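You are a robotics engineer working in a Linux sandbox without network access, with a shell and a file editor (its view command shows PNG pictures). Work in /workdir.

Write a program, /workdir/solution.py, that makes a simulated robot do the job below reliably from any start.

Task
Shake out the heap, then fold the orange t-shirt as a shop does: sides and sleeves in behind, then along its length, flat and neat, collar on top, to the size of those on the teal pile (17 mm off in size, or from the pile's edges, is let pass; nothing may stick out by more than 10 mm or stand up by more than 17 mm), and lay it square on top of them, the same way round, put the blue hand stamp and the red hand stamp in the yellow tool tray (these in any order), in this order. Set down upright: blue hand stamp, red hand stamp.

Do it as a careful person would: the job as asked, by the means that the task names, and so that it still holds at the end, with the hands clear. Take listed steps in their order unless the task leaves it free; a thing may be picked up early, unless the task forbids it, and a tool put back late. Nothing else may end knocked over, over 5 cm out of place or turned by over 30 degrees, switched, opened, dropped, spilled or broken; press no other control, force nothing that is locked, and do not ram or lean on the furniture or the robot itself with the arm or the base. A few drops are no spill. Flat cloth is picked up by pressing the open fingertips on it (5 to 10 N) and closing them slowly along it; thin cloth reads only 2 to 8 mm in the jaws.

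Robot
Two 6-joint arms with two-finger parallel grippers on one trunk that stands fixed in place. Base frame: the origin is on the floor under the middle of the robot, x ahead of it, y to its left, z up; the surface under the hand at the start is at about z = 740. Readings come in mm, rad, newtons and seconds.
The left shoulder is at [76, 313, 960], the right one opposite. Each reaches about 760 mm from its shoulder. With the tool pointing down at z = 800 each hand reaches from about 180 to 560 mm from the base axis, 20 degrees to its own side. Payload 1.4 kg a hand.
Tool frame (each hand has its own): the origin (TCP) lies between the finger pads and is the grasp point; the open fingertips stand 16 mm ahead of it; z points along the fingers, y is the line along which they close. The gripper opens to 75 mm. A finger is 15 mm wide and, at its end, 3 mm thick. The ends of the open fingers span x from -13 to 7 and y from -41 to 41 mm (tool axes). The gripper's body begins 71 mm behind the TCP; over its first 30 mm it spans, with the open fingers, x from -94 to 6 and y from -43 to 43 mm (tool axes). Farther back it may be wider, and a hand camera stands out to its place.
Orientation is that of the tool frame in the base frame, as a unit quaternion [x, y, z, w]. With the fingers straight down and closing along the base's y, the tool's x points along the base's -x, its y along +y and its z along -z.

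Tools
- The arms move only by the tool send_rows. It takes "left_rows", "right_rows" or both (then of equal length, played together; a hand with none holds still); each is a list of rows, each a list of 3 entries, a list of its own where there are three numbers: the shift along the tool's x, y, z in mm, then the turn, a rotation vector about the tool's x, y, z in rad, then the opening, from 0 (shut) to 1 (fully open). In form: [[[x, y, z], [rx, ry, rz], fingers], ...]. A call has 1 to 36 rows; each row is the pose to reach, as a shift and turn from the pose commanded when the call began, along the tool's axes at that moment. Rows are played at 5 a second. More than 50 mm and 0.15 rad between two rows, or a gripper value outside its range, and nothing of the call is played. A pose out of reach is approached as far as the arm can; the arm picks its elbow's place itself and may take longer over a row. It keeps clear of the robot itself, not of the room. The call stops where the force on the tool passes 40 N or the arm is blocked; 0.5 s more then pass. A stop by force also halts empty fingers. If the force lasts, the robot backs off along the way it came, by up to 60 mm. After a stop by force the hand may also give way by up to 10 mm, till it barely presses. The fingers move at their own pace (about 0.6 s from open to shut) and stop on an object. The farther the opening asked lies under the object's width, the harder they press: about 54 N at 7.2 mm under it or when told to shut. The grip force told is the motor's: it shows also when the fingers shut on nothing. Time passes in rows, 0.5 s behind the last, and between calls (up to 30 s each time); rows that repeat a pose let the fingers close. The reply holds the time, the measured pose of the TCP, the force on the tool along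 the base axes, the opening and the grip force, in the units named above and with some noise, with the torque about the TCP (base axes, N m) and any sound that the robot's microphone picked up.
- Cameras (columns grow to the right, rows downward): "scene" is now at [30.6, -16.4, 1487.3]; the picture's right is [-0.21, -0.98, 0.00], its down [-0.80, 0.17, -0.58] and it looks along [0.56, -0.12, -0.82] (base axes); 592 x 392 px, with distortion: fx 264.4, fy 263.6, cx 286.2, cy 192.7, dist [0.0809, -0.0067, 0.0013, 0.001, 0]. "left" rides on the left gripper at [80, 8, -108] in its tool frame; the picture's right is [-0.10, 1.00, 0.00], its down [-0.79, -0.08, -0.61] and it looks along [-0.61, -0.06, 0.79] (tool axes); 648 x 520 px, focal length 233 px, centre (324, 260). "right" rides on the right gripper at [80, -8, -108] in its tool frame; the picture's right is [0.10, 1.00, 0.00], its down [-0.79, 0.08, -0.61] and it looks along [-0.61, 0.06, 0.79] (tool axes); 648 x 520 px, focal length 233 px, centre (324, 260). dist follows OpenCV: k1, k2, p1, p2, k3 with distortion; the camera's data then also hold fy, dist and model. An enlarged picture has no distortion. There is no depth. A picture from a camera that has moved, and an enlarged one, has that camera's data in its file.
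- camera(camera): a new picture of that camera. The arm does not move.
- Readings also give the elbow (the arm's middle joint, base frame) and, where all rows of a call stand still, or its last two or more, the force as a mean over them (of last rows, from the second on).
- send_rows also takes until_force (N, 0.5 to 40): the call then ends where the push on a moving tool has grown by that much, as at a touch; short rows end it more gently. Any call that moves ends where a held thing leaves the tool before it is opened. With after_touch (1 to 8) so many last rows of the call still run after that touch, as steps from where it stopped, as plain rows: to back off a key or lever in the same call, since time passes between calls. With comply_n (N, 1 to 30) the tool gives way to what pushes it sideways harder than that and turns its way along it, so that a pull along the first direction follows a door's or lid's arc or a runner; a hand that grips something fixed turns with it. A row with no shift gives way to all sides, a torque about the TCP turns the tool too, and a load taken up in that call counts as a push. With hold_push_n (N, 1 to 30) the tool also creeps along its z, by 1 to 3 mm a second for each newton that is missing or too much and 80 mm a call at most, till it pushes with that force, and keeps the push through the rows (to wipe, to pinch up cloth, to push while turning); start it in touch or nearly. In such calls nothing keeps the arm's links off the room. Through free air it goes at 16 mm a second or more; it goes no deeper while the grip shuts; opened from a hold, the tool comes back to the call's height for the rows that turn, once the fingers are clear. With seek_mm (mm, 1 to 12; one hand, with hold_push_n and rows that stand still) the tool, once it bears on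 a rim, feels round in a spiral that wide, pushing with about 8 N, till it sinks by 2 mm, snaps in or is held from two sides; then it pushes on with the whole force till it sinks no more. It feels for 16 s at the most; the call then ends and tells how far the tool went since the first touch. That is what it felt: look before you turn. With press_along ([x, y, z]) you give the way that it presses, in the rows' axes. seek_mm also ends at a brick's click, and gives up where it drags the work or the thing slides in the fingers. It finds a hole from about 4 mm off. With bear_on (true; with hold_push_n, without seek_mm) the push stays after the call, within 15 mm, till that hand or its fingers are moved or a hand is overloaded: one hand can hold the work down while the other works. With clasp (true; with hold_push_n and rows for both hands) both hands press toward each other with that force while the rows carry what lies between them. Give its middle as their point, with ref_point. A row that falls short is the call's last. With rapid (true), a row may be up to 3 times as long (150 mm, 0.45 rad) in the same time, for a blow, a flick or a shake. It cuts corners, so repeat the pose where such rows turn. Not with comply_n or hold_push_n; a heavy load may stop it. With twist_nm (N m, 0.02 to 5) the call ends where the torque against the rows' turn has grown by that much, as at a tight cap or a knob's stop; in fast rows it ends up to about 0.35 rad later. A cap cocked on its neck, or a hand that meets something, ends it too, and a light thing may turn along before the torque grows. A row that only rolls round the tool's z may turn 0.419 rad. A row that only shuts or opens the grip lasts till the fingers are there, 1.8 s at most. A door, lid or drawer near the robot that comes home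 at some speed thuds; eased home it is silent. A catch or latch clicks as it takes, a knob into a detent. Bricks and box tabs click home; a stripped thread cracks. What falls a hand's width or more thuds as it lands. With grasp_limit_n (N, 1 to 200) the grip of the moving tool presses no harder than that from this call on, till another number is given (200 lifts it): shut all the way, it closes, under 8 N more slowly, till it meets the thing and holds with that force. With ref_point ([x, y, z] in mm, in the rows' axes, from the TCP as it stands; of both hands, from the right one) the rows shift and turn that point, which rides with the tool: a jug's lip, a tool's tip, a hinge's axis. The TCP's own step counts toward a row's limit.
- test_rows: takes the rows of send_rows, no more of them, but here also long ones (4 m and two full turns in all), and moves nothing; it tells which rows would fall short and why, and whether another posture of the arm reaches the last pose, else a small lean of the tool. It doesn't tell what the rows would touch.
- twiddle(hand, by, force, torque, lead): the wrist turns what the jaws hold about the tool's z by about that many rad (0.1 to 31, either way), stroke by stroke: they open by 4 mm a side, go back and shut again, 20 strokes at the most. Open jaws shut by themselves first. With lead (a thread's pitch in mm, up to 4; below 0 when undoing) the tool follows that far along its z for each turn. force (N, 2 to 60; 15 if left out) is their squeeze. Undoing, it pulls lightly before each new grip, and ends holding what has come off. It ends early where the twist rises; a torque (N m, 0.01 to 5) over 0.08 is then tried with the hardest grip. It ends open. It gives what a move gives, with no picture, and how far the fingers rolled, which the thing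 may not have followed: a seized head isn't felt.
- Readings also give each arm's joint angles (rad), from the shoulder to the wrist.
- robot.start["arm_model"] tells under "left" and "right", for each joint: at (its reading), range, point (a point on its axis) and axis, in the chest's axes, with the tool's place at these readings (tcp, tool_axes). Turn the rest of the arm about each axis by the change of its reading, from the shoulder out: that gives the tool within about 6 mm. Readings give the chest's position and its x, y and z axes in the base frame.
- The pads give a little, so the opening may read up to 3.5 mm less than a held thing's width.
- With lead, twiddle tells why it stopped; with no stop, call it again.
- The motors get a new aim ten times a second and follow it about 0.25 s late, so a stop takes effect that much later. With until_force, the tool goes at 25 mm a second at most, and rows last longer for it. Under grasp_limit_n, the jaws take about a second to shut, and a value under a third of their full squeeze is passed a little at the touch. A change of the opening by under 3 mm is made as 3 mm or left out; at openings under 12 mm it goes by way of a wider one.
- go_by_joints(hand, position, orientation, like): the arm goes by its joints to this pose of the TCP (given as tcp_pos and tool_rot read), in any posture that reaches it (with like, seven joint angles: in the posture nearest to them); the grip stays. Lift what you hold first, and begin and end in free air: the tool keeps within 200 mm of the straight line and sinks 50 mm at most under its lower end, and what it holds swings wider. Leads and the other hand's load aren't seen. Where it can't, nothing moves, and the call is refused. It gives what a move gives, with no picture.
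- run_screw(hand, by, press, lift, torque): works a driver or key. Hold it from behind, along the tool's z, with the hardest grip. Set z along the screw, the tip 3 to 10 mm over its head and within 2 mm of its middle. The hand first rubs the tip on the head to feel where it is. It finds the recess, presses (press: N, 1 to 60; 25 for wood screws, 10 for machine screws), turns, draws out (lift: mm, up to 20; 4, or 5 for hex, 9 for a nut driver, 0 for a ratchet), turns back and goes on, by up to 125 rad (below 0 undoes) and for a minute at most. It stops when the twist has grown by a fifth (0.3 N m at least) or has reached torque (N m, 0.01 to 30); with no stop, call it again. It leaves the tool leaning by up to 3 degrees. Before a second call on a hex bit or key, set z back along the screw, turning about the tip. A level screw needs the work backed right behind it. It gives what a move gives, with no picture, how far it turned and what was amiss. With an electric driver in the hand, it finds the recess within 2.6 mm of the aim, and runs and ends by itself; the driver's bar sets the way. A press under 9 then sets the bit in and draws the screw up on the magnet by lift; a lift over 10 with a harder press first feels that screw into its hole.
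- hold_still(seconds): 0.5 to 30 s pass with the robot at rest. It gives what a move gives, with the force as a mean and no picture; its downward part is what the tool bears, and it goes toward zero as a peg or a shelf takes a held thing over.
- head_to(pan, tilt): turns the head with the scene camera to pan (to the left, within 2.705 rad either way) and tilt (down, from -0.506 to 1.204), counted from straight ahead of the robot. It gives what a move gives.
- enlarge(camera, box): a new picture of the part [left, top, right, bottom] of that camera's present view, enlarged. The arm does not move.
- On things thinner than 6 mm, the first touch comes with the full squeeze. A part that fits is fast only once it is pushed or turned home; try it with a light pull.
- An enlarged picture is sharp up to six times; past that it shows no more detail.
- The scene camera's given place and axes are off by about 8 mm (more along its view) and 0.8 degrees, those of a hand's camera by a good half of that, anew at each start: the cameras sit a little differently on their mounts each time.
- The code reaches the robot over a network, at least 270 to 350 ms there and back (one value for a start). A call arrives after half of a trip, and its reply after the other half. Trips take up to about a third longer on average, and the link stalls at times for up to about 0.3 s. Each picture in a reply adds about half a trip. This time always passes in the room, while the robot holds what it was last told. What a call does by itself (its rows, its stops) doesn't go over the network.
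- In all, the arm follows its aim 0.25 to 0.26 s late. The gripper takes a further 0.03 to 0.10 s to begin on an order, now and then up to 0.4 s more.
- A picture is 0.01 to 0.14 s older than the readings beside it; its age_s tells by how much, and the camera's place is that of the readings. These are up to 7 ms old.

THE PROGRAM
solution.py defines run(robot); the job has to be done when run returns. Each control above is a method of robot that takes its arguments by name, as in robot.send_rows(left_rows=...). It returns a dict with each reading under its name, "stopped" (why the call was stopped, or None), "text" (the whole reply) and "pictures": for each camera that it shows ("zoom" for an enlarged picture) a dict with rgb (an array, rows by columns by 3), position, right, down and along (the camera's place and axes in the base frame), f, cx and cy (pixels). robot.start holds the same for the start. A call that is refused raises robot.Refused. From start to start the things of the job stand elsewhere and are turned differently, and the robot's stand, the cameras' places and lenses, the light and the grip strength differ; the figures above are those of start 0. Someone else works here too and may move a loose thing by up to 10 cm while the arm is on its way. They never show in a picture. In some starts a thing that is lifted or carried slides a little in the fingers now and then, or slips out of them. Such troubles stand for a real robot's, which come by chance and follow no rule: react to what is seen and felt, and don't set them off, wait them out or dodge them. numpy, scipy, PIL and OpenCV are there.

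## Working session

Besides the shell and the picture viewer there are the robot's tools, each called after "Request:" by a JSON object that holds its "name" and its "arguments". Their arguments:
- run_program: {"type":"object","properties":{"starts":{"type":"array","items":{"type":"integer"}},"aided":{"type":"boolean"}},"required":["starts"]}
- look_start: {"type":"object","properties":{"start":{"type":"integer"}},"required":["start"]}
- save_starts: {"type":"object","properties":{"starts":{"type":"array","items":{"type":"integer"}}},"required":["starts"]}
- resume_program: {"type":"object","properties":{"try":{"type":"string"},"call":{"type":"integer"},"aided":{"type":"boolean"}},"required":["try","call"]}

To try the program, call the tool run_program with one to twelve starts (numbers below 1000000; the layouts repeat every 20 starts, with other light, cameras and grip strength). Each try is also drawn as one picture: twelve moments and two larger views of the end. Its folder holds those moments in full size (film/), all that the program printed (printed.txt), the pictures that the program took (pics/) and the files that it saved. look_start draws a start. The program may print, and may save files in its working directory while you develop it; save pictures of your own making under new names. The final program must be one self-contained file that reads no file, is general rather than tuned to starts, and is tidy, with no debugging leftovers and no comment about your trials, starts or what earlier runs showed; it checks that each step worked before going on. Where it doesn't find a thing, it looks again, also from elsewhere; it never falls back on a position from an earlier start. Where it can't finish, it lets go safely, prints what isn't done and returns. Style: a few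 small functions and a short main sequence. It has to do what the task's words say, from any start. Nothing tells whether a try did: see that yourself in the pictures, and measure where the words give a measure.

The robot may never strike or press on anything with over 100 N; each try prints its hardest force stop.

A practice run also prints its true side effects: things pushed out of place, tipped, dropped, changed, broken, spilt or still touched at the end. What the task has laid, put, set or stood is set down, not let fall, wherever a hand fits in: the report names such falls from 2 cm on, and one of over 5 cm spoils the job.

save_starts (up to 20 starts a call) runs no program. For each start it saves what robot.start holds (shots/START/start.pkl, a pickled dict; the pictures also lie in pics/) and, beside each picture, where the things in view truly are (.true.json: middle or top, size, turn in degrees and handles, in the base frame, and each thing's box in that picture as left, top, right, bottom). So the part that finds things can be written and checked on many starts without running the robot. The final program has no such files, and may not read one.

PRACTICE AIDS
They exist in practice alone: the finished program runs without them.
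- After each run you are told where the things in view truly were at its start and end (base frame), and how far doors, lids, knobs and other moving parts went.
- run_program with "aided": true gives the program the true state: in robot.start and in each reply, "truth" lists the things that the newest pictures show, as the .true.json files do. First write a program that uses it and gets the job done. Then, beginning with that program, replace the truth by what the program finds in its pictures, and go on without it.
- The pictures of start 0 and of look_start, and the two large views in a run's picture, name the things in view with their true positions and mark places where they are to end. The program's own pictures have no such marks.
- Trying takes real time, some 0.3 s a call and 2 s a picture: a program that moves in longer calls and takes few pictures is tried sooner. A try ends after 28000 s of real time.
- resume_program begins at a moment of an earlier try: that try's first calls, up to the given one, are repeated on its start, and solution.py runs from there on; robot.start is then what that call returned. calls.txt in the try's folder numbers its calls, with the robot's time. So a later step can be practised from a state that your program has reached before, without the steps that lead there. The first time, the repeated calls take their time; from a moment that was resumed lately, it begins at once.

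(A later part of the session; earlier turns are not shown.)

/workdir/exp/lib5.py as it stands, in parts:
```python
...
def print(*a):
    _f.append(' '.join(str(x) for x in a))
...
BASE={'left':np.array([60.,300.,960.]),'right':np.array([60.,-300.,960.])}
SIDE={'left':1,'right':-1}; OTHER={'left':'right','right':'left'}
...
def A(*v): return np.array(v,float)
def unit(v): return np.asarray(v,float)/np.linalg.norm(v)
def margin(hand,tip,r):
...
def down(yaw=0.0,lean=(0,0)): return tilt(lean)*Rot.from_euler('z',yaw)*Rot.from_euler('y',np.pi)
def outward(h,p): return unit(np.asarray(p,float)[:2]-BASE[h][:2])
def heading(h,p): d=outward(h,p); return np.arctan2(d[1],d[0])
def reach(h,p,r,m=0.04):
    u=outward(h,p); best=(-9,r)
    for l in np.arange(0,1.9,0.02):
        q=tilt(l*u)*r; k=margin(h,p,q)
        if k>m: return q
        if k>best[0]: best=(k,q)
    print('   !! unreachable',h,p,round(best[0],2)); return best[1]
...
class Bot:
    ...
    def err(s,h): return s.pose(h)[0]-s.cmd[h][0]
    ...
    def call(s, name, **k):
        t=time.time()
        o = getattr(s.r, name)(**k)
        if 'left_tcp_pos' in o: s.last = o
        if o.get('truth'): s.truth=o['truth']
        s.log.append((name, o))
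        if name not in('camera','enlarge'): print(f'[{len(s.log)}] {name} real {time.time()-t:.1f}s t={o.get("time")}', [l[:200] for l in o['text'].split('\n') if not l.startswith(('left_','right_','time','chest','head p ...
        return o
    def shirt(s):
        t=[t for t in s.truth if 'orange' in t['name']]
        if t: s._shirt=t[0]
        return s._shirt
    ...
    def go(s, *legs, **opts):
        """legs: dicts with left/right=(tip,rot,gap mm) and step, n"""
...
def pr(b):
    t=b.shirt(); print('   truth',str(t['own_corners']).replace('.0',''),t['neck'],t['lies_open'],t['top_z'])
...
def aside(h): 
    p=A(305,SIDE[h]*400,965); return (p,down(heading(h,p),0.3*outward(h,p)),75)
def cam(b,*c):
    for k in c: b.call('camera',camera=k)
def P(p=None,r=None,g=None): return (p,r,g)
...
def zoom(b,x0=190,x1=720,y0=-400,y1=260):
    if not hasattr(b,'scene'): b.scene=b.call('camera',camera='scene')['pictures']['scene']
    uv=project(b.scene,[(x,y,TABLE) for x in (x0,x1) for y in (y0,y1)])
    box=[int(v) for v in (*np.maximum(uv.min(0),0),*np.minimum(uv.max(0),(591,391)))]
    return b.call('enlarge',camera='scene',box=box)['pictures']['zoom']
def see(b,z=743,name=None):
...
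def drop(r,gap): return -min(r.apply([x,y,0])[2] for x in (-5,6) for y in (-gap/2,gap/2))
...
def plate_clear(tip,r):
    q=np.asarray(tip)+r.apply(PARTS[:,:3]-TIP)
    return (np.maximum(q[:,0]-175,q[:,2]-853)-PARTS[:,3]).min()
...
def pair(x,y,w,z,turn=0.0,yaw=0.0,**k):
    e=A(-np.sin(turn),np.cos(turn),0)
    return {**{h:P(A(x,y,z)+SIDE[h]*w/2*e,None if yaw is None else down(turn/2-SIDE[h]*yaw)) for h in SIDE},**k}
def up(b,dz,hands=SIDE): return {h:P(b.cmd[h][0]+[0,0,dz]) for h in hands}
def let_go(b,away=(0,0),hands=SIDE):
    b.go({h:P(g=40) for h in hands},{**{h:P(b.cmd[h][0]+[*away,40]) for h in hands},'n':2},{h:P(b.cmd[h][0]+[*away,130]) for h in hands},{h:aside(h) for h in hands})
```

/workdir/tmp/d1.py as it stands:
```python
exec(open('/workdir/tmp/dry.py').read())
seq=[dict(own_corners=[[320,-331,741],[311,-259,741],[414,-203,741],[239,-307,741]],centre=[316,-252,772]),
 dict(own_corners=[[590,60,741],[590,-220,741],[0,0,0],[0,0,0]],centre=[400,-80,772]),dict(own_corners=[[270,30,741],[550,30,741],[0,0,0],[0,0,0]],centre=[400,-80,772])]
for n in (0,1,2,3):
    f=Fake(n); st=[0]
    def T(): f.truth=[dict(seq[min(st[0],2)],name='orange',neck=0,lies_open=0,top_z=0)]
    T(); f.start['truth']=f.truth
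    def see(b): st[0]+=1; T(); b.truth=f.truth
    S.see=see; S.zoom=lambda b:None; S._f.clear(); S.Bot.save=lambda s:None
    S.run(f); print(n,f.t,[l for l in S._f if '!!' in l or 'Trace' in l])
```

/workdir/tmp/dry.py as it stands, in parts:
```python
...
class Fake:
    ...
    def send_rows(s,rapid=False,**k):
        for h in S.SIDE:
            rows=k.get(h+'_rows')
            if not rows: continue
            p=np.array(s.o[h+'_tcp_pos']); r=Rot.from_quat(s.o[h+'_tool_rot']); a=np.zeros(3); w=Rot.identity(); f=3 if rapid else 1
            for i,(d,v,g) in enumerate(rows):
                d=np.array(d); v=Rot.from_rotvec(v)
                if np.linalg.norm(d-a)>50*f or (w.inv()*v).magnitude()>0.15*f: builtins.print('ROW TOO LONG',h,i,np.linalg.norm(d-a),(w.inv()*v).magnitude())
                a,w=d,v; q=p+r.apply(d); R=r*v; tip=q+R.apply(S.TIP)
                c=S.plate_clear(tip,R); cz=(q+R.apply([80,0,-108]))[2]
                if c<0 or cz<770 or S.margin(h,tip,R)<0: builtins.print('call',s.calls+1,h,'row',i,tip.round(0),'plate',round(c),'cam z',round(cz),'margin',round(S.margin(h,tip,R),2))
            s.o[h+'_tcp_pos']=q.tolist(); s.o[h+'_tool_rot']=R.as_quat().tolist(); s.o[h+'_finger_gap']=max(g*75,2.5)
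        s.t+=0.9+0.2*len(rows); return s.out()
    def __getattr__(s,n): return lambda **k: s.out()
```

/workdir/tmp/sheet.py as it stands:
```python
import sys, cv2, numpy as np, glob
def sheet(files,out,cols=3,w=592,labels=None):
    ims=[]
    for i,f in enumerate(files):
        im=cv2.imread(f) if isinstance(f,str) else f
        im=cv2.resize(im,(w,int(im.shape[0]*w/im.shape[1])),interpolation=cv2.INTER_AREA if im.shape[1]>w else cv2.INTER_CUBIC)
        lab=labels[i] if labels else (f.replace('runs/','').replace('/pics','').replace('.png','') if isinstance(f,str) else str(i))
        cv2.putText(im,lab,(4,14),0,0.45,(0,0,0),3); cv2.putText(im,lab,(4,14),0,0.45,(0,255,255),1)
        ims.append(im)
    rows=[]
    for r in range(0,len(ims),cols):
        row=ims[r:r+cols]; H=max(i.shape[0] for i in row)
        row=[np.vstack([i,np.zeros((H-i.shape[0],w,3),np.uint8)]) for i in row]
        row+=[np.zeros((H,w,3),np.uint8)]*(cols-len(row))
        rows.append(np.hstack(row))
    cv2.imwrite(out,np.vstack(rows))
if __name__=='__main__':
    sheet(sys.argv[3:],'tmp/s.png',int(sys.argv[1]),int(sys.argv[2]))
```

```bash
cd /workdir; cat >> exp/lib5.py <<'E'
RAD=A(65,78,60,25,30)
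def skel(hand,tip,r):
    x,y,z=r.as_matrix().T
    w6=np.asarray(tip,float)-42*x-182.4*z; w=w6-BASE[hand]
    out=np.append(unit(w[:2]),0); lean=np.arctan2(z@out,-z[2])
    w5=w6-73.7*(np.sin(lean)*out-[0,0,np.cos(lean)]); s=BASE[hand]+20*out
    a,b=(w5-s)@out,(w5-s)[2]; d=np.hypot(a,b)
    q2=np.arctan2(a,b)-np.arccos(np.clip((264**2+d*d-252.2**2)/(2*264*d),-1,1))
    e=s+264*(np.sin(q2)*out+[0,0,np.cos(q2)]); f=tip-42*x-95*z
    S=np.array([(e,w5),(w5,w6),(w6,f),(f,tip-25*z),(tip+82*x-124*z,tip+30*x-110*z)])
    return S[:,:1]+(S[:,1:]-S[:,:1])*np.linspace(0,1,8)[:,None]
def arms_clear(L,R):
    a,c=skel('left',*L[:2]),skel('right',*R[:2])
    return (np.linalg.norm(a[:,None,:,None]-c[None,:,None,:],axis=-1).min((2,3))-RAD[:,None]-RAD).min()
def pinch_options(h,xy,out,side=0.0,z=741):
    """(cost, wanted rotation, real rotation); side: lean toward -out"""
    a0=np.arctan2(out[1],out[0]); p=A(*xy,z); hd=heading(h,p); u=outward(h,p); O=[]
    for da in np.arange(-1.5,1.51,0.1):
        yaw=hd+(a0+da-hd)%np.pi-np.pi/2; f=A(np.cos(yaw),np.sin(yaw)); o=A(np.cos(a0+da),np.sin(a0+da))
        for l in (0,0.25,0.5,0.7):
            w=down(yaw,l*f-side*o); r=reach(h,p,w,0.08); y=r.apply([0,1,0])
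            if abs(-y[2]*np.sign(y[:2]@o)-side)<0.07 and min(plate_clear(p+[0,0,dz],r) for dz in (-15,40))>6 and r.apply([82,0,-124])[2]>32:
                O.append((abs(da)+0.3*l,w,r))
    return sorted(O,key=lambda o:o[0])[:14]
def pinch_rots(T,side=0.0):
    O={h:pinch_options(h,xy,d,side) for h,(xy,d) in T.items()}
    if len(T)==1: return {h:O[h][0][1] for h in T}
    best=min(((l[0]+r[0]+0.05*max(0,15-arms_clear((A(*T['left'][0],745),l[2]),(A(*T['right'][0],745),r[2]))),i,j) for i,l in enumerate(O['left']) for j,r in enumerate(O['right'])))
    print('   pinch cost',round(best[0],2))
    return {'left':O['left'][best[1]][1],'right':O['right'][best[2]][1]}
def stiff(h,p): return 70000/((np.asarray(p)[:2]-BASE[h][:2])**2).sum()
def grab(b,T,gap=36,z=741,dbg=False,side=0.0,force=5.0):
    R=pinch_rots(T,side)
    Z={h:z+drop(reach(h,A(*T[h][0],z),R[h]),gap) for h in T}
    b.go({h:P(A(*T[h][0],Z[h]+110),R[h],gap) for h in T},{h:P(A(*T[h][0],Z[h]+10)) for h in T},{'n':1})
    E={h:b.err(h)[:2]*0.8 for h in T}
    b.go({**{h:P(A(*(T[h][0]-E[h]),Z[h]-min(28,2+force/stiff(h,T[h][0])))) for h in T},'n':2},{'n':2})
    for k in range(2):
        F={h:b.last.get(h+'_mean force',b.last[h+'_wrist_force'])[2] for h in T}
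        more={h:P(b.cmd[h][0]-[0,0,min(12,(force-F[h])/stiff(h,T[h][0]))]) for h in T if F[h]<force-1.8}
        if not more: break
        b.go(more,{'n':2})
    if dbg: cam(b,*T)
    b.go({h:P(g=0) for h in T},{'n':1})
    b.go({**{h:P(A(*T[h][0],Z[h]+45)) for h in T},'n':2})
    return R
def stretch(b,x,y,z,w,most):
    while w<most:
        w+=30; b.go(pair(x,y,w,z,yaw=None),{'n':1})
        lag=b.err('right')[1]-b.err('left')[1]
        if lag>17: return w-lag+10
    return w
E
cat exp/lib5.py > solution.py; cat >> solution.py <<'E'
def shake(b,x,y,w,z,kind):
    if kind==0: return
    legs=[]
    for i in range(3):
        if kind==1: legs+=[pair(x,y,w,z+70,yaw=None,step=140),pair(x,y,w,z-50,yaw=None,step=140)]
        else: legs+=[pair(x+60,y,w,z,yaw=None,step=140),pair(x-60,y,w,z,yaw=None,step=140)]
    b.go(*legs,pair(x,y,w,z,yaw=None,step=140),{'n':3},rapid=True)
def hem(b,far_left=None):
    t=b.shirt(); C=np.array(t['own_corners'])[:2,:2]; mid=A(*t['centre'][:2])
    C=C[np.argsort(-C[:,0 if far_left else 1])]; T={}
    e=unit(C[0]-C[1]); n=A(e[1],-e[0]); n*=np.sign(n@(C.mean(0)-mid))
    for h,c in zip(SIDE,C): T[h]=(c-9*SIDE[h]*e-9*n,unit(SIDE[h]*e+0.3*n))
    return T
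def main(b):
    i=b.id; yc=-110 if i==4 else -80
    b.call('head_to',pan=0,tilt=1.05)
    t=b.shirt(); C=np.array(t['own_corners'])[2:,:2]; mid=A(*t['centre'][:2]); swap=C[0,1]>C[1,1]; C=C[np.argsort(-C[:,1])]
    T={h:(c-10*unit(c-mid),unit(c-mid)) for h,c in zip(SIDE,C)}
    b.go({'right':P(A(260,-330,960))})
    grab(b,T,dbg=True)
    b.go(up(b,60),pair(400,yc,340,1170,yaw=0.3))
    W=stretch(b,400,yc,1170,340,460)
    shake(b,400,yc,W,1170,1+i%2); pr(b); zoom(b)
    b.go(pair(620,yc,W,1130,yaw=None),pair(560,yc,W,1040,yaw=None),pair(330,yc,W,830,yaw=None),pair(270,yc,W,770,yaw=0.7))
    let_go(b); see(b)
    grab(b,hem(b),dbg=True)
    W=265
    if swap:
        b.go(pair(430,-130,W,1050,yaw=0.2))
        def at(y,z,turn):
            l=pair(410,y,W,z,turn=turn,yaw=0.3); l['left']=P(l['left'][0],down(0,(0,-0.5))); return l
        b.go(at(-170,1000,0.9),at(-150,880,1.35),at(-60,790,1.57),at(-30,765,1.57))
        b.go({h:P(g=40) for h in SIDE},{**up(b,40),'n':2},up(b,120),{h:aside(h) for h in SIDE}); see(b)
        grab(b,hem(b,True),dbg=True)
        b.go(up(b,60),pair(400,0,W,1000,turn=-0.8,yaw=0.3))
    yc+=40
    b.go(pair(330,yc,240,1250,yaw=0.2))
    W=stretch(b,330,yc,1250,240,300)
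    shake(b,330,yc,W,1250,1+i%2); pr(b); zoom(b)
    k={9:0,12:1,15:2,18:3}.get(i,i%4)
    if k==0: b.go(pair(230,yc,W,1240,yaw=None),{'n':2},pair(300,yc,W,1150,yaw=None),pair(680,yc,W,790,yaw=None),pair(700,yc,W,765,yaw=None))
    if k==1: b.go(pair(230,yc,W,1230,yaw=None),{'n':3},pair(340,yc,W,1150,yaw=None,step=140),pair(660,yc,W,830,yaw=None,step=120),pair(700,yc,W,765,yaw=None),rapid=True)
    if k==2: b.go(pair(230,yc,W,1240,yaw=None),{'n':2},pair(230,yc,W,1140,yaw=None),pair(600,yc,W,800,yaw=None),pair(700,yc,W,765,yaw=None))
    if k==3: b.go(pair(400,yc,W,1240,yaw=None),{'n':2},pair(220,yc,W,1200,yaw=None,step=100),pair(360,yc,W,1060,yaw=None,step=110),pair(660,yc,W,810,yaw=None,step=110),pair(700,yc,W,765,yaw=None),rapid=True)
    let_go(b,(15,0)); see(b)
E
python3 - <<'E'
s=open('tmp/dry.py').read()
s=s.replace("""        for h in S.SIDE:
            rows=k.get""","""        path={h:[(np.array(s.o[h+'_tcp_pos'])+Rot.from_quat(s.o[h+'_tool_rot']).apply(S.TIP),Rot.from_quat(s.o[h+'_tool_rot']))]*37 for h in S.SIDE}
        for h in S.SIDE:
            rows=k.get""").replace("""                c=S.plate""","""                path[h][i]=(tip,R); n=i+1
                c=S.plate""").replace("""        s.t+=0.9+0.2*len(rows)""","""        cl=[S.arms_clear(path['left'][i],path['right'][i]) for i in range(n)]
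        if min(cl)<0: i=int(np.argmin(cl)); builtins.print('call',s.calls+1,'row',i,'ARMS',round(min(cl)),path['left'][i][0].round(0),path['right'][i][0].round(0))
        s.o['left_mean force']=s.o['right_mean force']=[0,0,5]
        s.t+=0.9+0.2*n""")
open('tmp/dry.py','w').write(s)
E
sed -i 's/\[270,30,741\],\[550,30,741\]/[270,-30,741],[550,-30,741]/; s/centre=\[400,-80,772\])\]/centre=[400,-180,772])]/' tmp/d1.py; time python3 tmp/d1.py
```

```text
0 82.9 ['   !! unreachable right [ 247.1 -301.2  741. ] 0.04', '   !! unreachable right [ 247.1 -301.2  741. ] 0.02', '   !! unreachable right [ 247.1 -301.2  741. ] 0.03', '   !! unreachable right [ 247.1 -301.2  741. ] 0.01', '   !! unreachable right [ 247.1 -301.2  741. ] -0.11', '   !! unreachable right [ 247.1 -301.2  741. ] 0.0', '   !! unreachable right [ 247.1 -301.2  741. ] -0.15', '   !! unreachable right [ 247.1 -301.2  741. ] 0.0', '   !! unreachable right [ 247.1 -301.2  741. ] -0.1', '   !! unreachable right [ 247.1 -301.2  741. ] 0.01', '   !! unreachable right [ 247.1 -301.2  741. ] -0.09', '   !! unreachable right [ 247.1 -301.2  741. ] 0.02', '   !! unreachable right [ 247.1 -301.2  741. ] 0.04', '   !! unreachable right [ 247.1 -301.2  741. ] 0.05']
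1 80.3 ['   !! unreachable right [ 247.1 -301.2  741. ] 0.04', '   !! unreachable right [ 247.1 -301.2  741. ] 0.02', '   !! unreachable right [ 247.1 -301.2  741. ] 0.03', '   !! unreachable right [ 247.1 -301.2  741. ] 0.01', '   !! unreachable right [ 247.1 -301.2  741. ] -0.11', '   !! unreachable right [ 247.1 -301.2  741. ] 0.0', '   !! unreachable right [ 247.1 -301.2  741. ] -0.15', '   !! unreachable right [ 247.1 -301.2  741. ] 0.0', '   !! unreachable right [ 247.1 -301.2  741. ] -0.1', '   !! unreachable right [ 247.1 -301.2  741. ] 0.01', '   !! unreachable right [ 247.1 -301.2  741. ] -0.09', '   !! unreachable right [ 247.1 -301.2  741. ] 0.02', '   !! unreachable right [ 247.1 -301.2  741. ] 0.04', '   !! unreachable right [ 247.1 -301.2  741. ] 0.05']
2 83.3 ['   !! unreachable right [ 247.1 -301.2  741. ] 0.04', '   !! unreachable right [ 247.1 -301.2  741. ] 0.02', '   !! unreachable right [ 247.1 -301.2  741. ] 0.03', '   !! unreachable right [ 247.1 -301.2  741. ] 0.01', '   !! unreachable right [ 247.1 -301.2  741. ] -0.11', '   !! unreachable right [ 247.1 -301.2  741. ] 0.0', '   !! unreachable right [ 247.1 -301.2  741. ] -0.15', '   !! unreachable right [ 247.1 -301.2  741. ] 0.0', '   !! unreachable right [ 247.1 -301.2  741. ] -0.1', '   !! unreachable right [ 247.1 -301.2  741. ] 0.01', '   !! unreachable right [ 247.1 -301.2  741. ] -0.09', '   !! unreachable right [ 247.1 -301.2  741. ] 0.02', '   !! unreachable right [ 247.1 -301.2  741. ] 0.04', '   !! unreachable right [ 247.1 -301.2  741. ] 0.05']
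3 79.7 ['   !! unreachable right [ 247.1 -301.2  741. ] 0.04', '   !! unreachable right [ 247.1 -301.2  741. ] 0.02', '   !! unreachable right [ 247.1 -301.2  741. ] 0.03', '   !! unreachable right [ 247.1 -301.2  741. ] 0.01', '   !! unreachable right [ 247.1 -301.2  741. ] -0.11', '   !! unreachable right [ 247.1 -301.2  741. ] 0.0', '   !! unreachable right [ 247.1 -301.2  741. ] -0.15', '   !! unreachable right [ 247.1 -301.2  741. ] 0.0', '   !! unreachable right [ 247.1 -301.2  741. ] -0.1', '   !! unreachable right [ 247.1 -301.2  741. ] 0.01', '   !! unreachable right [ 247.1 -301.2  741. ] -0.09', '   !! unreachable right [ 247.1 -301.2  741. ] 0.02', '   !! unreachable right [ 247.1 -301.2  741. ] 0.04', '   !! unreachable right [ 247.1 -301.2  741. ] 0.05']
real	0m5.441s
user	0m5.531s
sys	0m0.044s
```

```bash
cd /workdir; for f in exp/lib5.py solution.py; do python3 - $f <<'E'
import sys
s=open(sys.argv[1]).read()
s=s.replace("    print('   !! unreachable',h,p,round(best[0],2)); return best[1]","    return best[1]")
s=s.replace("if abs(-y[2]*np.sign(y[:2]@o)-side)<0.07 and","if margin(h,p,r)>0.07 and abs(-y[2]*np.sign(y[:2]@o)-side)<0.07 and")
open(sys.argv[1],'w').write(s)
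E
done; python3 tmp/d1.py; cat > tmp/batch.sh <<'E'
# usage: batch.sh RUN COLS WIDTH [last n see pictures]
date; for r in $(ls -d runs/$1_* | sort -V); do echo $r $(grep -E "out of reach|stopped|Error|leant" $r/log.txt | grep -v raise | cut -c1-170); done
N=${4:-3}; python3 tmp/sheet.py $2 $3 $(for r in $(ls -d runs/$1_* | sort -V); do f=($(ls $r/see*.png 2>/dev/null | tail -$N)); while [ ${#f[@]} -lt $N ]; do f=($r/pics/000_scene.png ${f[@]}); done; echo ${f[@]}; done)
E
```

```text
0 82.9 []
1 80.3 []
2 83.3 []
3 79.7 []
```

Request:
{"name": "run_program", "arguments": {"starts": [0,1,2,3,9,12,15,18], "aided": true}}

```text
start 0: the program ran to its end; ended at 38 s after 19 calls; force stops 0; side effects: none; picture: runs/013_start0/film.png
truly, at the start (base frame, mm): orange t-shirt middle [316.0, -252.0, 772.0], its own corners (two of the hem, then the upper outer ends) [[320.0, -331.0, 741.0], [311.0, -259.0, 741.0], [414.0, -203.0, 741.0], [239.0, -307.0, 741.0]], the middle of its top edge [338.0, -168.0, 745.0], 20% lying open; blue hand stamp middle [534.0, 236.0, 771.0], turned -99.0 degrees; tray top [601.0, 341.0, 753.0], turned -99.0 degrees; red hand stamp middle [623.0, 223.0, 771.0], turned -99.0 degrees; folded teal t-shirt middle [311.0, 330.0, 780.0], turned -91.0 degrees; folded teal t-shirt middle [305.0, 336.0, 759.0], turned -93.0 degrees; shirt pile ware board middle [308.0, 333.0, 744.0], turned -92.0 degrees
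truly, at the end (base frame, mm): orange t-shirt middle [429.0, -310.0, 757.0], its own corners (two of the hem, then the upper outer ends) [[491.0, -380.0, 757.0], [612.0, -255.0, 742.0], [589.0, -348.0, 741.0], [325.0, -335.0, 769.0]], the middle of its top edge [402.0, -319.0, 750.0], 35% lying open; blue hand stamp middle [534.0, 236.0, 771.0], turned -99.0 degrees; tray top [601.0, 341.0, 753.0], turned -99.0 degrees; red hand stamp middle [623.0, 223.0, 771.0], turned -99.0 degrees; folded teal t-shirt middle [311.0, 330.0, 780.0], turned -91.0 degrees; folded teal t-shirt middle [305.0, 336.0, 759.0], turned -93.0 degrees; shirt pile ware board middle [308.0, 333.0, 744.0], turned -92.0 degrees; yellow tool tray middle [601.0, 341.0, 764.0], turned -99.0 degrees; class ware board middle [596.0, 308.0, 744.0], turned -99.0 degrees

start 1: the program ran to its end; ended at 94 s after 41 calls; force stops 0; side effects: none; picture: runs/013_start1/film.png
truly, at the start (base frame, mm): orange t-shirt middle [316.0, -252.0, 772.0], its own corners (two of the hem, then the upper outer ends) [[320.0, -331.0, 741.0], [311.0, -259.0, 741.0], [414.0, -203.0, 741.0], [239.0, -307.0, 741.0]], the middle of its top edge [338.0, -168.0, 745.0], 20% lying open; blue hand stamp middle [525.0, 250.0, 771.0], turned -90.0 degrees; tray top [575.0, 363.0, 753.0], turned -90.0 degrees; red hand stamp middle [615.0, 250.0, 771.0], turned -90.0 degrees; folded teal t-shirt middle [318.0, 314.0, 780.0], turned -88.0 degrees; folded teal t-shirt middle [311.0, 320.0, 759.0], turned -91.0 degrees; shirt pile ware board middle [315.0, 317.0, 744.0], turned -89.0 degrees; yellow tool tray middle [575.0, 363.0, 764.0], turned -90.0 degrees; class ware board middle [575.0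, 330.0, 744.0], turned -90.0 degrees
truly, at the end (base frame, mm): orange t-shirt middle [536.0, -64.0, 748.0], its own corners (two of the hem, then the upper outer ends) [[729.0, 65.0, 766.0], [698.0, -103.0, 753.0], [401.0, -130.0, 747.0], [474.0, 98.0, 751.0]], the middle of its top edge [337.0, -69.0, 743.0], 65% lying open; blue hand stamp middle [525.0, 250.0, 771.0], turned -90.0 degrees; tray top [575.0, 363.0, 753.0], turned -90.0 degrees; red hand stamp middle [615.0, 250.0, 771.0], turned -90.0 degrees; folded teal t-shirt middle [318.0, 314.0, 780.0], turned -88.0 degrees; folded teal t-shirt middle [311.0, 320.0, 759.0], turned -91.0 degrees; shirt pile ware board middle [315.0, 317.0, 744.0], turned -89.0 degrees; yellow tool tray middle [575.0, 363.0, 764.0], turned -90.0 degrees; class ware board middle [575.0, 330.0, 744.0], turned -90.0 degrees

start 2: the program ran to its end; ended at 92 s after 42 calls; force stops 0; side effects: none; picture: runs/013_start2/film.png
truly, at the start (base frame, mm): orange t-shirt middle [316.0, -252.0, 772.0], its own corners (two of the hem, then the upper outer ends) [[320.0, -331.0, 741.0], [311.0, -259.0, 741.0], [414.0, -203.0, 741.0], [239.0, -307.0, 741.0]], the middle of its top edge [338.0, -168.0, 745.0], 20% lying open; blue hand stamp middle [523.0, 226.0, 771.0], turned -94.0 degrees; tray top [580.0, 336.0, 753.0], turned -94.0 degrees; red hand stamp middle [613.0, 220.0, 771.0], turned -94.0 degrees; folded teal t-shirt middle [322.0, 345.0, 780.0], turned -95.0 degrees; folded teal t-shirt middle [317.0, 351.0, 759.0], turned -97.0 degrees; shirt pile ware board middle [320.0, 348.0, 744.0], turned -96.0 degrees; yellow tool tray middle [580.0, 336.0, 764.0], turned -94.0 degrees
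truly, at the end (base frame, mm): orange t-shirt middle [508.0, -31.0, 747.0], its own corners (two of the hem, then the upper outer ends) [[746.0, 90.0, 750.0], [683.0, -154.0, 773.0], [362.0, -160.0, 759.0], [402.0, 101.0, 763.0]], the middle of its top edge [320.0, -11.0, 749.0], 77% lying open; blue hand stamp middle [523.0, 226.0, 771.0], turned -94.0 degrees; tray top [580.0, 336.0, 753.0], turned -94.0 degrees; red hand stamp middle [613.0, 220.0, 771.0], turned -94.0 degrees; folded teal t-shirt middle [322.0, 345.0, 780.0], turned -95.0 degrees; folded teal t-shirt middle [317.0, 351.0, 759.0], turned -97.0 degrees; shirt pile ware board middle [320.0, 348.0, 744.0], turned -96.0 degrees; yellow tool tray middle [580.0, 336.0, 764.0], turned -94.0 degrees; class ware board middle [578.0, 303.0, 744.0], turned -94.0 degrees

start 3: the program ran to its end; ended at 95 s after 41 calls; force stops 0; side effects: none; picture: runs/013_start3/film.png
truly, at the start (base frame, mm): orange t-shirt middle [316.0, -252.0, 772.0], its own corners (two of the hem, then the upper outer ends) [[320.0, -331.0, 741.0], [311.0, -259.0, 741.0], [414.0, -203.0, 741.0], [239.0, -307.0, 741.0]], the middle of its top edge [338.0, -168.0, 745.0], 20% lying open; blue hand stamp middle [531.0, 246.0, 771.0], turned -89.0 degrees; tray top [580.0, 360.0, 753.0], turned -89.0 degrees; red hand stamp middle [621.0, 247.0, 771.0], turned -89.0 degrees; folded teal t-shirt middle [325.0, 346.0, 780.0], turned -94.0 degrees; folded teal t-shirt middle [320.0, 352.0, 759.0], turned -97.0 degrees; shirt pile ware board middle [323.0, 349.0, 744.0], turned -95.0 degrees; class ware board middle [580.0, 327.0, 744.0], turned -89.0 degrees; yellow tool tray middle [580.0, 360.0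, 764.0], turned -89.0 degrees
truly, at the end (base frame, mm): orange t-shirt middle [517.0, -66.0, 749.0], its own corners (two of the hem, then the upper outer ends) [[703.0, 77.0, 746.0], [604.0, -106.0, 744.0], [408.0, -111.0, 757.0], [412.0, 64.0, 745.0]], the middle of its top edge [330.0, -109.0, 750.0], 62% lying open; blue hand stamp middle [531.0, 246.0, 771.0], turned -89.0 degrees; tray top [580.0, 360.0, 753.0], turned -89.0 degrees; red hand stamp middle [621.0, 247.0, 771.0], turned -89.0 degrees; folded teal t-shirt middle [325.0, 346.0, 780.0], turned -94.0 degrees; folded teal t-shirt middle [320.0, 352.0, 759.0], turned -97.0 degrees; shirt pile ware board middle [323.0, 349.0, 744.0], turned -95.0 degrees; yellow tool tray middle [580.0, 360.0, 764.0], turned -89.0 degrees; class ware board middle [580.0, 327.0, 744.0], turned -89.0 degrees

start 9: the program ran to its end; ended at 63 s after 31 calls; force stops 0; side effects: none; picture: runs/013_start9/film.png
truly, at the start (base frame, mm): orange t-shirt middle [334.0, -258.0, 772.0], its own corners (two of the hem, then the upper outer ends) [[330.0, -179.0, 741.0], [338.0, -251.0, 741.0], [236.0, -307.0, 741.0], [411.0, -203.0, 741.0]], the middle of its top edge [312.0, -342.0, 745.0], 21% lying open; blue hand stamp middle [523.0, 226.0, 771.0], turned -86.0 degrees; tray top [564.0, 343.0, 753.0], turned -86.0 degrees; red hand stamp middle [612.0, 233.0, 771.0], turned -86.0 degrees; folded teal t-shirt middle [313.0, 332.0, 780.0], turned -86.0 degrees; folded teal t-shirt middle [307.0, 337.0, 759.0], turned -89.0 degrees; shirt pile ware board middle [310.0, 335.0, 744.0], turned -87.0 degrees; class ware board middle [566.0, 310.0, 744.0], turned -86.0 degrees; yellow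 tool tray middle [564.0, 343.0, 764.0], turned -86.0 degrees
truly, at the end (base frame, mm): orange t-shirt middle [484.0, -47.0, 744.0], its own corners (two of the hem, then the upper outer ends) [[711.0, 119.0, 749.0], [709.0, -196.0, 752.0], [395.0, -204.0, 741.0], [386.0, 134.0, 741.0]], the middle of its top edge [284.0, -54.0, 742.0], 96% lying open; blue hand stamp middle [523.0, 226.0, 771.0], turned -86.0 degrees; tray top [564.0, 343.0, 753.0], turned -86.0 degrees; red hand stamp middle [612.0, 233.0, 771.0], turned -86.0 degrees; folded teal t-shirt middle [313.0, 332.0, 780.0], turned -86.0 degrees; folded teal t-shirt middle [307.0, 337.0, 759.0], turned -89.0 degrees; shirt pile ware board middle [310.0, 335.0, 744.0], turned -87.0 degrees; yellow tool tray middle [564.0, 343.0, 764.0], turned -86.0 degrees; class ware board middle [566.0, 310.0, 744.0], turned -86.0 degrees

start 12: the program ran to its end; ended at 70 s after 31 calls; force stops 0; side effects: none; picture: runs/013_start12/film.png
truly, at the start (base frame, mm): orange t-shirt middle [334.0, -258.0, 772.0], its own corners (two of the hem, then the upper outer ends) [[330.0, -179.0, 741.0], [339.0, -251.0, 741.0], [236.0, -307.0, 741.0], [411.0, -203.0, 741.0]], the middle of its top edge [312.0, -342.0, 745.0], 21% lying open; blue hand stamp middle [522.0, 244.0, 771.0], turned -96.0 degrees; tray top [583.0, 351.0, 753.0], turned -96.0 degrees; red hand stamp middle [611.0, 234.0, 771.0], turned -96.0 degrees; folded teal t-shirt middle [323.0, 328.0, 780.0], turned -91.0 degrees; folded teal t-shirt middle [318.0, 334.0, 759.0], turned -94.0 degrees; shirt pile ware board middle [321.0, 331.0, 744.0], turned -93.0 degrees; yellow tool tray middle [583.0, 351.0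, 764.0], turned -96.0 degrees; class ware board middle [580.0, 318.0, 744.0], turned -96.0 degrees
truly, at the end (base frame, mm): orange t-shirt middle [484.0, -34.0, 744.0], its own corners (two of the hem, then the upper outer ends) [[711.0, 130.0, 743.0], [707.0, -190.0, 748.0], [401.0, -221.0, 741.0], [349.0, 163.0, 757.0]], the middle of its top edge [287.0, -38.0, 742.0], 96% lying open; blue hand stamp middle [522.0, 244.0, 771.0], turned -96.0 degrees; tray top [583.0, 351.0, 753.0], turned -96.0 degrees; red hand stamp middle [611.0, 234.0, 771.0], turned -96.0 degrees; folded teal t-shirt middle [323.0, 328.0, 780.0], turned -91.0 degrees; folded teal t-shirt middle [318.0, 334.0, 759.0], turned -94.0 degrees; shirt pile ware board middle [321.0, 331.0, 744.0], turned -93.0 degrees; yellow tool tray middle [583.0, 351.0, 764.0], turned -96.0 degrees; class ware board middle [580.0, 318.0, 744.0], turned -96.0 degrees

start 15: the program ran to its end; ended at 67 s after 31 calls; force stops 0; side effects: none; picture: runs/013_start15/film.png
truly, at the start (base frame, mm): orange t-shirt middle [334.0, -258.0, 772.0], its own corners (two of the hem, then the upper outer ends) [[330.0, -179.0, 741.0], [339.0, -251.0, 741.0], [236.0, -307.0, 741.0], [411.0, -203.0, 741.0]], the middle of its top edge [312.0, -342.0, 745.0], 21% lying open; blue hand stamp middle [531.0, 266.0, 771.0], turned -112.0 degrees; tray top [621.0, 352.0, 753.0], turned -112.0 degrees; red hand stamp middle [614.0, 232.0, 771.0], turned -112.0 degrees; folded teal t-shirt middle [328.0, 289.0, 780.0], turned -88.0 degrees; folded teal t-shirt middle [322.0, 295.0, 759.0], turned -91.0 degrees; shirt pile ware board middle [325.0, 292.0, 744.0], turned -89.0 degrees
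truly, at the end (base frame, mm): orange t-shirt middle [480.0, -45.0, 744.0], its own corners (two of the hem, then the upper outer ends) [[704.0, 118.0, 744.0], [707.0, -200.0, 748.0], [393.0, -229.0, 741.0], [383.0, 130.0, 741.0]], the middle of its top edge [281.0, -51.0, 743.0], 95% lying open; blue hand stamp middle [531.0, 266.0, 771.0], turned -112.0 degrees; tray top [621.0, 352.0, 753.0], turned -112.0 degrees; red hand stamp middle [614.0, 232.0, 771.0], turned -112.0 degrees; folded teal t-shirt middle [328.0, 289.0, 780.0], turned -88.0 degrees; folded teal t-shirt middle [322.0, 295.0, 759.0], turned -91.0 degrees; shirt pile ware board middle [325.0, 292.0, 744.0], turned -89.0 degrees; yellow tool tray middle [621.0, 352.0, 764.0], turned -112.0 degrees; class ware board middle [608.0, 321.0, 744.0], turned -112.0 degrees

start 18: the program ran to its end; ended at 68 s after 31 calls; force stops 0; side effects: none; picture: runs/013_start18/film.png
truly, at the start (base frame, mm): orange t-shirt middle [334.0, -258.0, 772.0], its own corners (two of the hem, then the upper outer ends) [[330.0, -179.0, 741.0], [338.0, -251.0, 741.0], [236.0, -307.0, 741.0], [411.0, -203.0, 741.0]], the middle of its top edge [312.0, -342.0, 745.0], 21% lying open; blue hand stamp middle [531.0, 231.0, 771.0], turned -87.0 degrees; tray top [576.0, 347.0, 753.0], turned -87.0 degrees; red hand stamp middle [621.0, 235.0, 771.0], turned -87.0 degrees; folded teal t-shirt middle [324.0, 314.0, 780.0], turned -87.0 degrees; folded teal t-shirt middle [318.0, 319.0, 759.0], turned -89.0 degrees; shirt pile ware board middle [321.0, 317.0, 744.0], turned -88.0 degrees; yellow tool tray middle [576.0, 347.0, 764.0], turned -87.0 degrees; class ware board middle [577.0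, 314.0, 744.0], turned -87.0 degrees
truly, at the end (base frame, mm): orange t-shirt middle [485.0, -41.0, 743.0], its own corners (two of the hem, then the upper outer ends) [[708.0, 120.0, 749.0], [709.0, -193.0, 750.0], [384.0, -275.0, 742.0], [367.0, 194.0, 743.0]], the middle of its top edge [287.0, -46.0, 743.0], 98% lying open; blue hand stamp middle [531.0, 231.0, 771.0], turned -87.0 degrees; tray top [576.0, 347.0, 753.0], turned -87.0 degrees; red hand stamp middle [621.0, 235.0, 771.0], turned -87.0 degrees; folded teal t-shirt middle [324.0, 314.0, 780.0], turned -87.0 degrees; folded teal t-shirt middle [318.0, 319.0, 759.0], turned -89.0 degrees; shirt pile ware board middle [321.0, 317.0, 744.0], turned -88.0 degrees; yellow tool tray middle [576.0, 347.0, 764.0], turned -87.0 degrees; class ware board middle [577.0, 314.0, 744.0], turned -87.0 degrees
```

```bash
cd /workdir; bash tmp/batch.sh 013 6 290 3
```

```text
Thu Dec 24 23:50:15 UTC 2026
runs/013_start0 ValueError: min() iterable argument is empty
runs/013_start1
runs/013_start2
runs/013_start3
runs/013_start9
runs/013_start12
runs/013_start15
runs/013_start18
```

View /workdir/tmp/s.png

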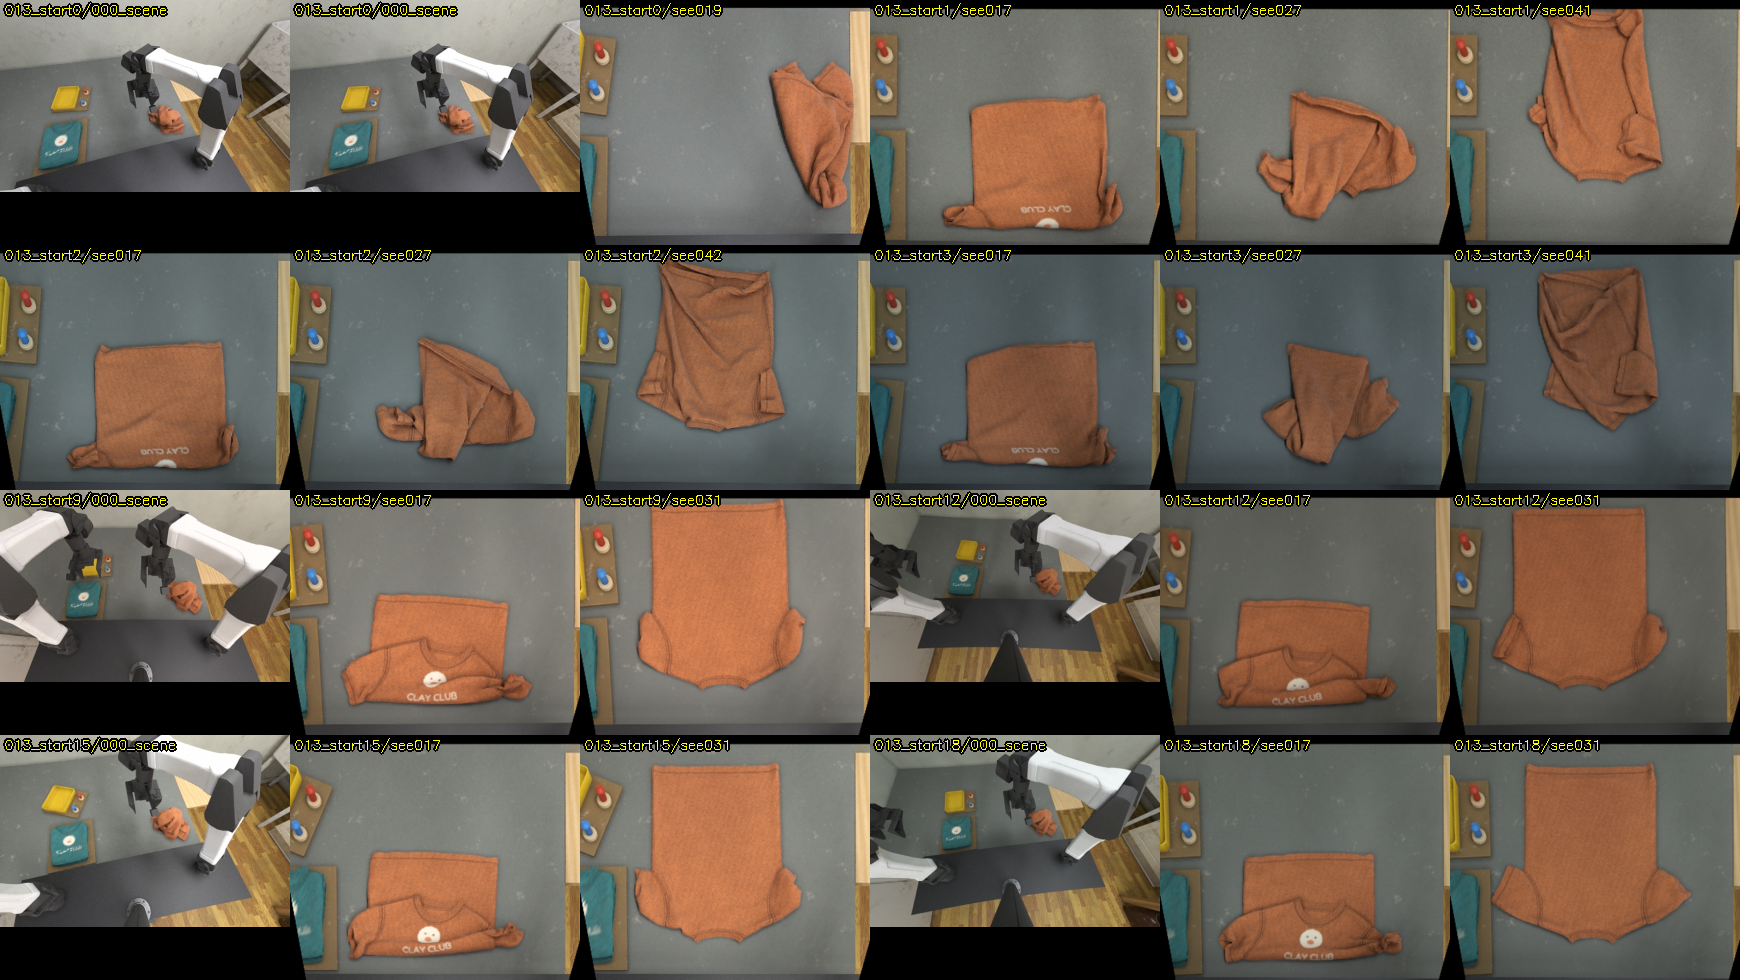

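```bash
cd /workdir; sed -n '/^\[2[3-9]\]/,/^\[37\]/p' runs/013_start2/log.txt | head -44 | cut -c1-140; sed -n '/^\[3\]/,/^\[10\]/p' runs/013_start0/log.txt | grep left | cut -c1-140; python3 tmp/sheet.py 4 440 $(ls runs/013_start0/pics/*left.png | tail -1) $(ls runs/013_start1/pics/*left.png | sed -n 2p)  $(ls runs/013_start2/pics/*zoom.png | sed -n 3p) $(ls runs/013_start2/pics/*left.png | tail -1) $(ls runs/013_start2/pics/*right.png | tail -1) $(ls runs/013_start2/pics/*zoom.png | sed -n 4p) $(ls runs/013_start18/pics/*zoom.png | sed -n '3p;4p')
```

```text
[23] send_rows real 6.0s t=45.5 
    left cmd [510.  38. 788.] z [ 0.2 -0.1 -1. ] err [-3.5 -0.9 -8.6] F [ 5.9 -2.9 -0.2] gap 2.3 50.4
    right cmd [ 526. -244.  786.] z [ 0.  0. -1.] err [ -6.9   0.6 -14.2] F [-0.1  0.1 -2.1] gap 2.3 50.0
[24] send_rows real 10.0s t=47.9 
    left cmd [ 430.    2. 1050.] z [ 0.3 -0.3 -0.9] err [ 2.5 -1.1 -8.8] F [ 4.4 -2.4  2.3] gap 2.3 49.6
    right cmd [ 430. -262. 1050.] z [ 0.3  0.  -1. ] err [ 3.5  2.4 -0. ] F [ 2.3 -0.2  2.7] gap 2.3 49.6
[25] send_rows real 17.1s t=51.9 
    left cmd [278. -30. 765.] z [ 0.  -0.5 -0.9] err [ 2.9 -1.7  4.2] F [-0.1 -0.2  1. ] gap 2.3 50.0
    right cmd [542. -30. 765.] z [ 0.2  0.1 -1. ] err [-2.3 -1.   5.3] F [0.1 0.7 0.2] gap 2.3 50.1
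[26] send_rows real 9.8s t=56.8 
    left cmd [305. 400. 965.] z [ 0.3  0.1 -1. ] err [-1.9 -4.5 -1.6] F [-0.6 -1.4 -1.3] gap 74.9 0.1
    right cmd [ 305. -400.  965.] z [ 0.3 -0.1 -1. ] err [ 2.6 -3.3  1.5] F [ 0.2  0.  -0.5] gap 74.9 0.1
   area 67264
   truth [[535, -28, 755], [266, -27, 741], [356, 79, 752], [355, -283, 741]] [346.0, -119.0, 742.0] 0.45 781.0
   pinch cost 0.23
[28] send_rows real 4.1s t=61.6 
    left cmd [526. -37. 754.] z [ 0.1 -0.5 -0.9] err [ 3.8  0.6 11.4] F [-0.3 -0.5  0.6] gap 36.1 0.2
    right cmd [275. -36. 752.] z [ 0.1  0.2 -1. ] err [3.3 1.8 6.2] F [ 0.5 -0.3  1.2] gap 36.1 0.0
[29] send_rows real 7.3s t=63.3 
    left cmd [523. -37. 718.] z [ 0.1 -0.5 -0.9] err [11.8 -3.8 26.7] F [0.5 0.1 5. ] gap 36.1 0.1
    right cmd [272. -38. 732.] z [ 0.1  0.2 -1. ] err [ 6.6  5.4 15.2] F [-1.3 -1.7  9.7] gap 35.7 0.1
[32] send_rows real 7.4s t=65.8 
    left cmd [523. -37. 718.] z [ 0.1 -0.5 -0.9] err [ 9.8 -6.7 26.1] F [0.1 0.1 5. ] gap 2.7 49.3
    right cmd [272. -38. 732.] z [ 0.1  0.2 -1. ] err [13.6  6.8 14.6] F [ 0.3 -0.9  6.9] gap 1.5 50.4
[33] send_rows real 7.3s t=67.1 
    left cmd [526. -37. 789.] z [ 0.1 -0.5 -0.9] err [ -9.    3.6 -17.9] F [ 2.4 -0.7 -0.6] gap 2.7 50.6
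    right cmd [275. -36. 787.] z [ 0.1  0.2 -1. ] err [ 0.5 -5.7 -6. ] F [ 0.3 -0.5 -1.2] gap 1.5 50.1
[34] send_rows real 19.3s t=70.4 
    left cmd [ 495.   92. 1000.] z [ 0.3 -0.2 -0.9] err [-1.7 -7.2 -7.9] F [ 1.2 -0.7 -0.2] gap 2.7 50.3
    right cmd [ 305.  -92. 1000.] z [ 0.  0. -1.] err [0.2 2.5 0. ] F [-1.9 -0.7 -2.5] gap 0.8 50.0
[35] send_rows real 9.8s t=73.3 
    left cmd [ 330.   80. 1250.] z [ 0.6 -0.5 -0.6] err [ 3.   2.4 -3.2] F [-0.4 -0.5 -0.5] gap 2.3 50.0
    right cmd [ 330. -160. 1250.] z [ 0.7  0.4 -0.6] err [-0.3  1.6 -4.1] F [ 0.1  0.  -1.2] gap 0.8 50.3
[36] send_rows real 3.7s t=74.7 
    left cmd [ 330.   95. 1250.] z [ 0.6 -0.5 -0.6] err [ 1.1 -2.9 -3.9] F [ 0.6 -2.3  2.7] gap 2.3 49.6
    right cmd [ 330. -175. 1250.] z [ 0.7  0.3 -0.6] err [ 3.4  2.1 -2.4] F [ 0.7  1.2 -0.5] gap 0.8 49.9
[37] send_rows real 3.4s t=76.0 
    left cmd [ 405. -207.  755.] z [ 0.3 -0.4 -0.9] err [ 2.1 -1.4 11.4] F [ 0.2 -0.6  0.8] gap 36.0 0.2
    left cmd [ 403. -206.  717.] z [ 0.2 -0.4 -0.9] err [  8.3 -10.2  29.4] F [-0.6  1.   4.6] gap 36.0 0.0
    left cmd [ 403. -206.  717.] z [ 0.2 -0.4 -0.9] err [  8.5 -15.4  28. ] F [-1.5  1.9  4.1] gap 0.0 31.8
    left cmd [ 405. -207.  790.] z [ 0.3 -0.4 -0.9] err [ -1.2   0.1 -11.7] F [ 3.3 -4.9 -0.8] gap 0.0 32.0
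    left cmd [ 400.   90. 1170.] z [ 0.5 -0.3 -0.8] err [ 2.  -4.1 -5.5] F [-1.3  0.3 -2.2] gap 0.0 32.0
```

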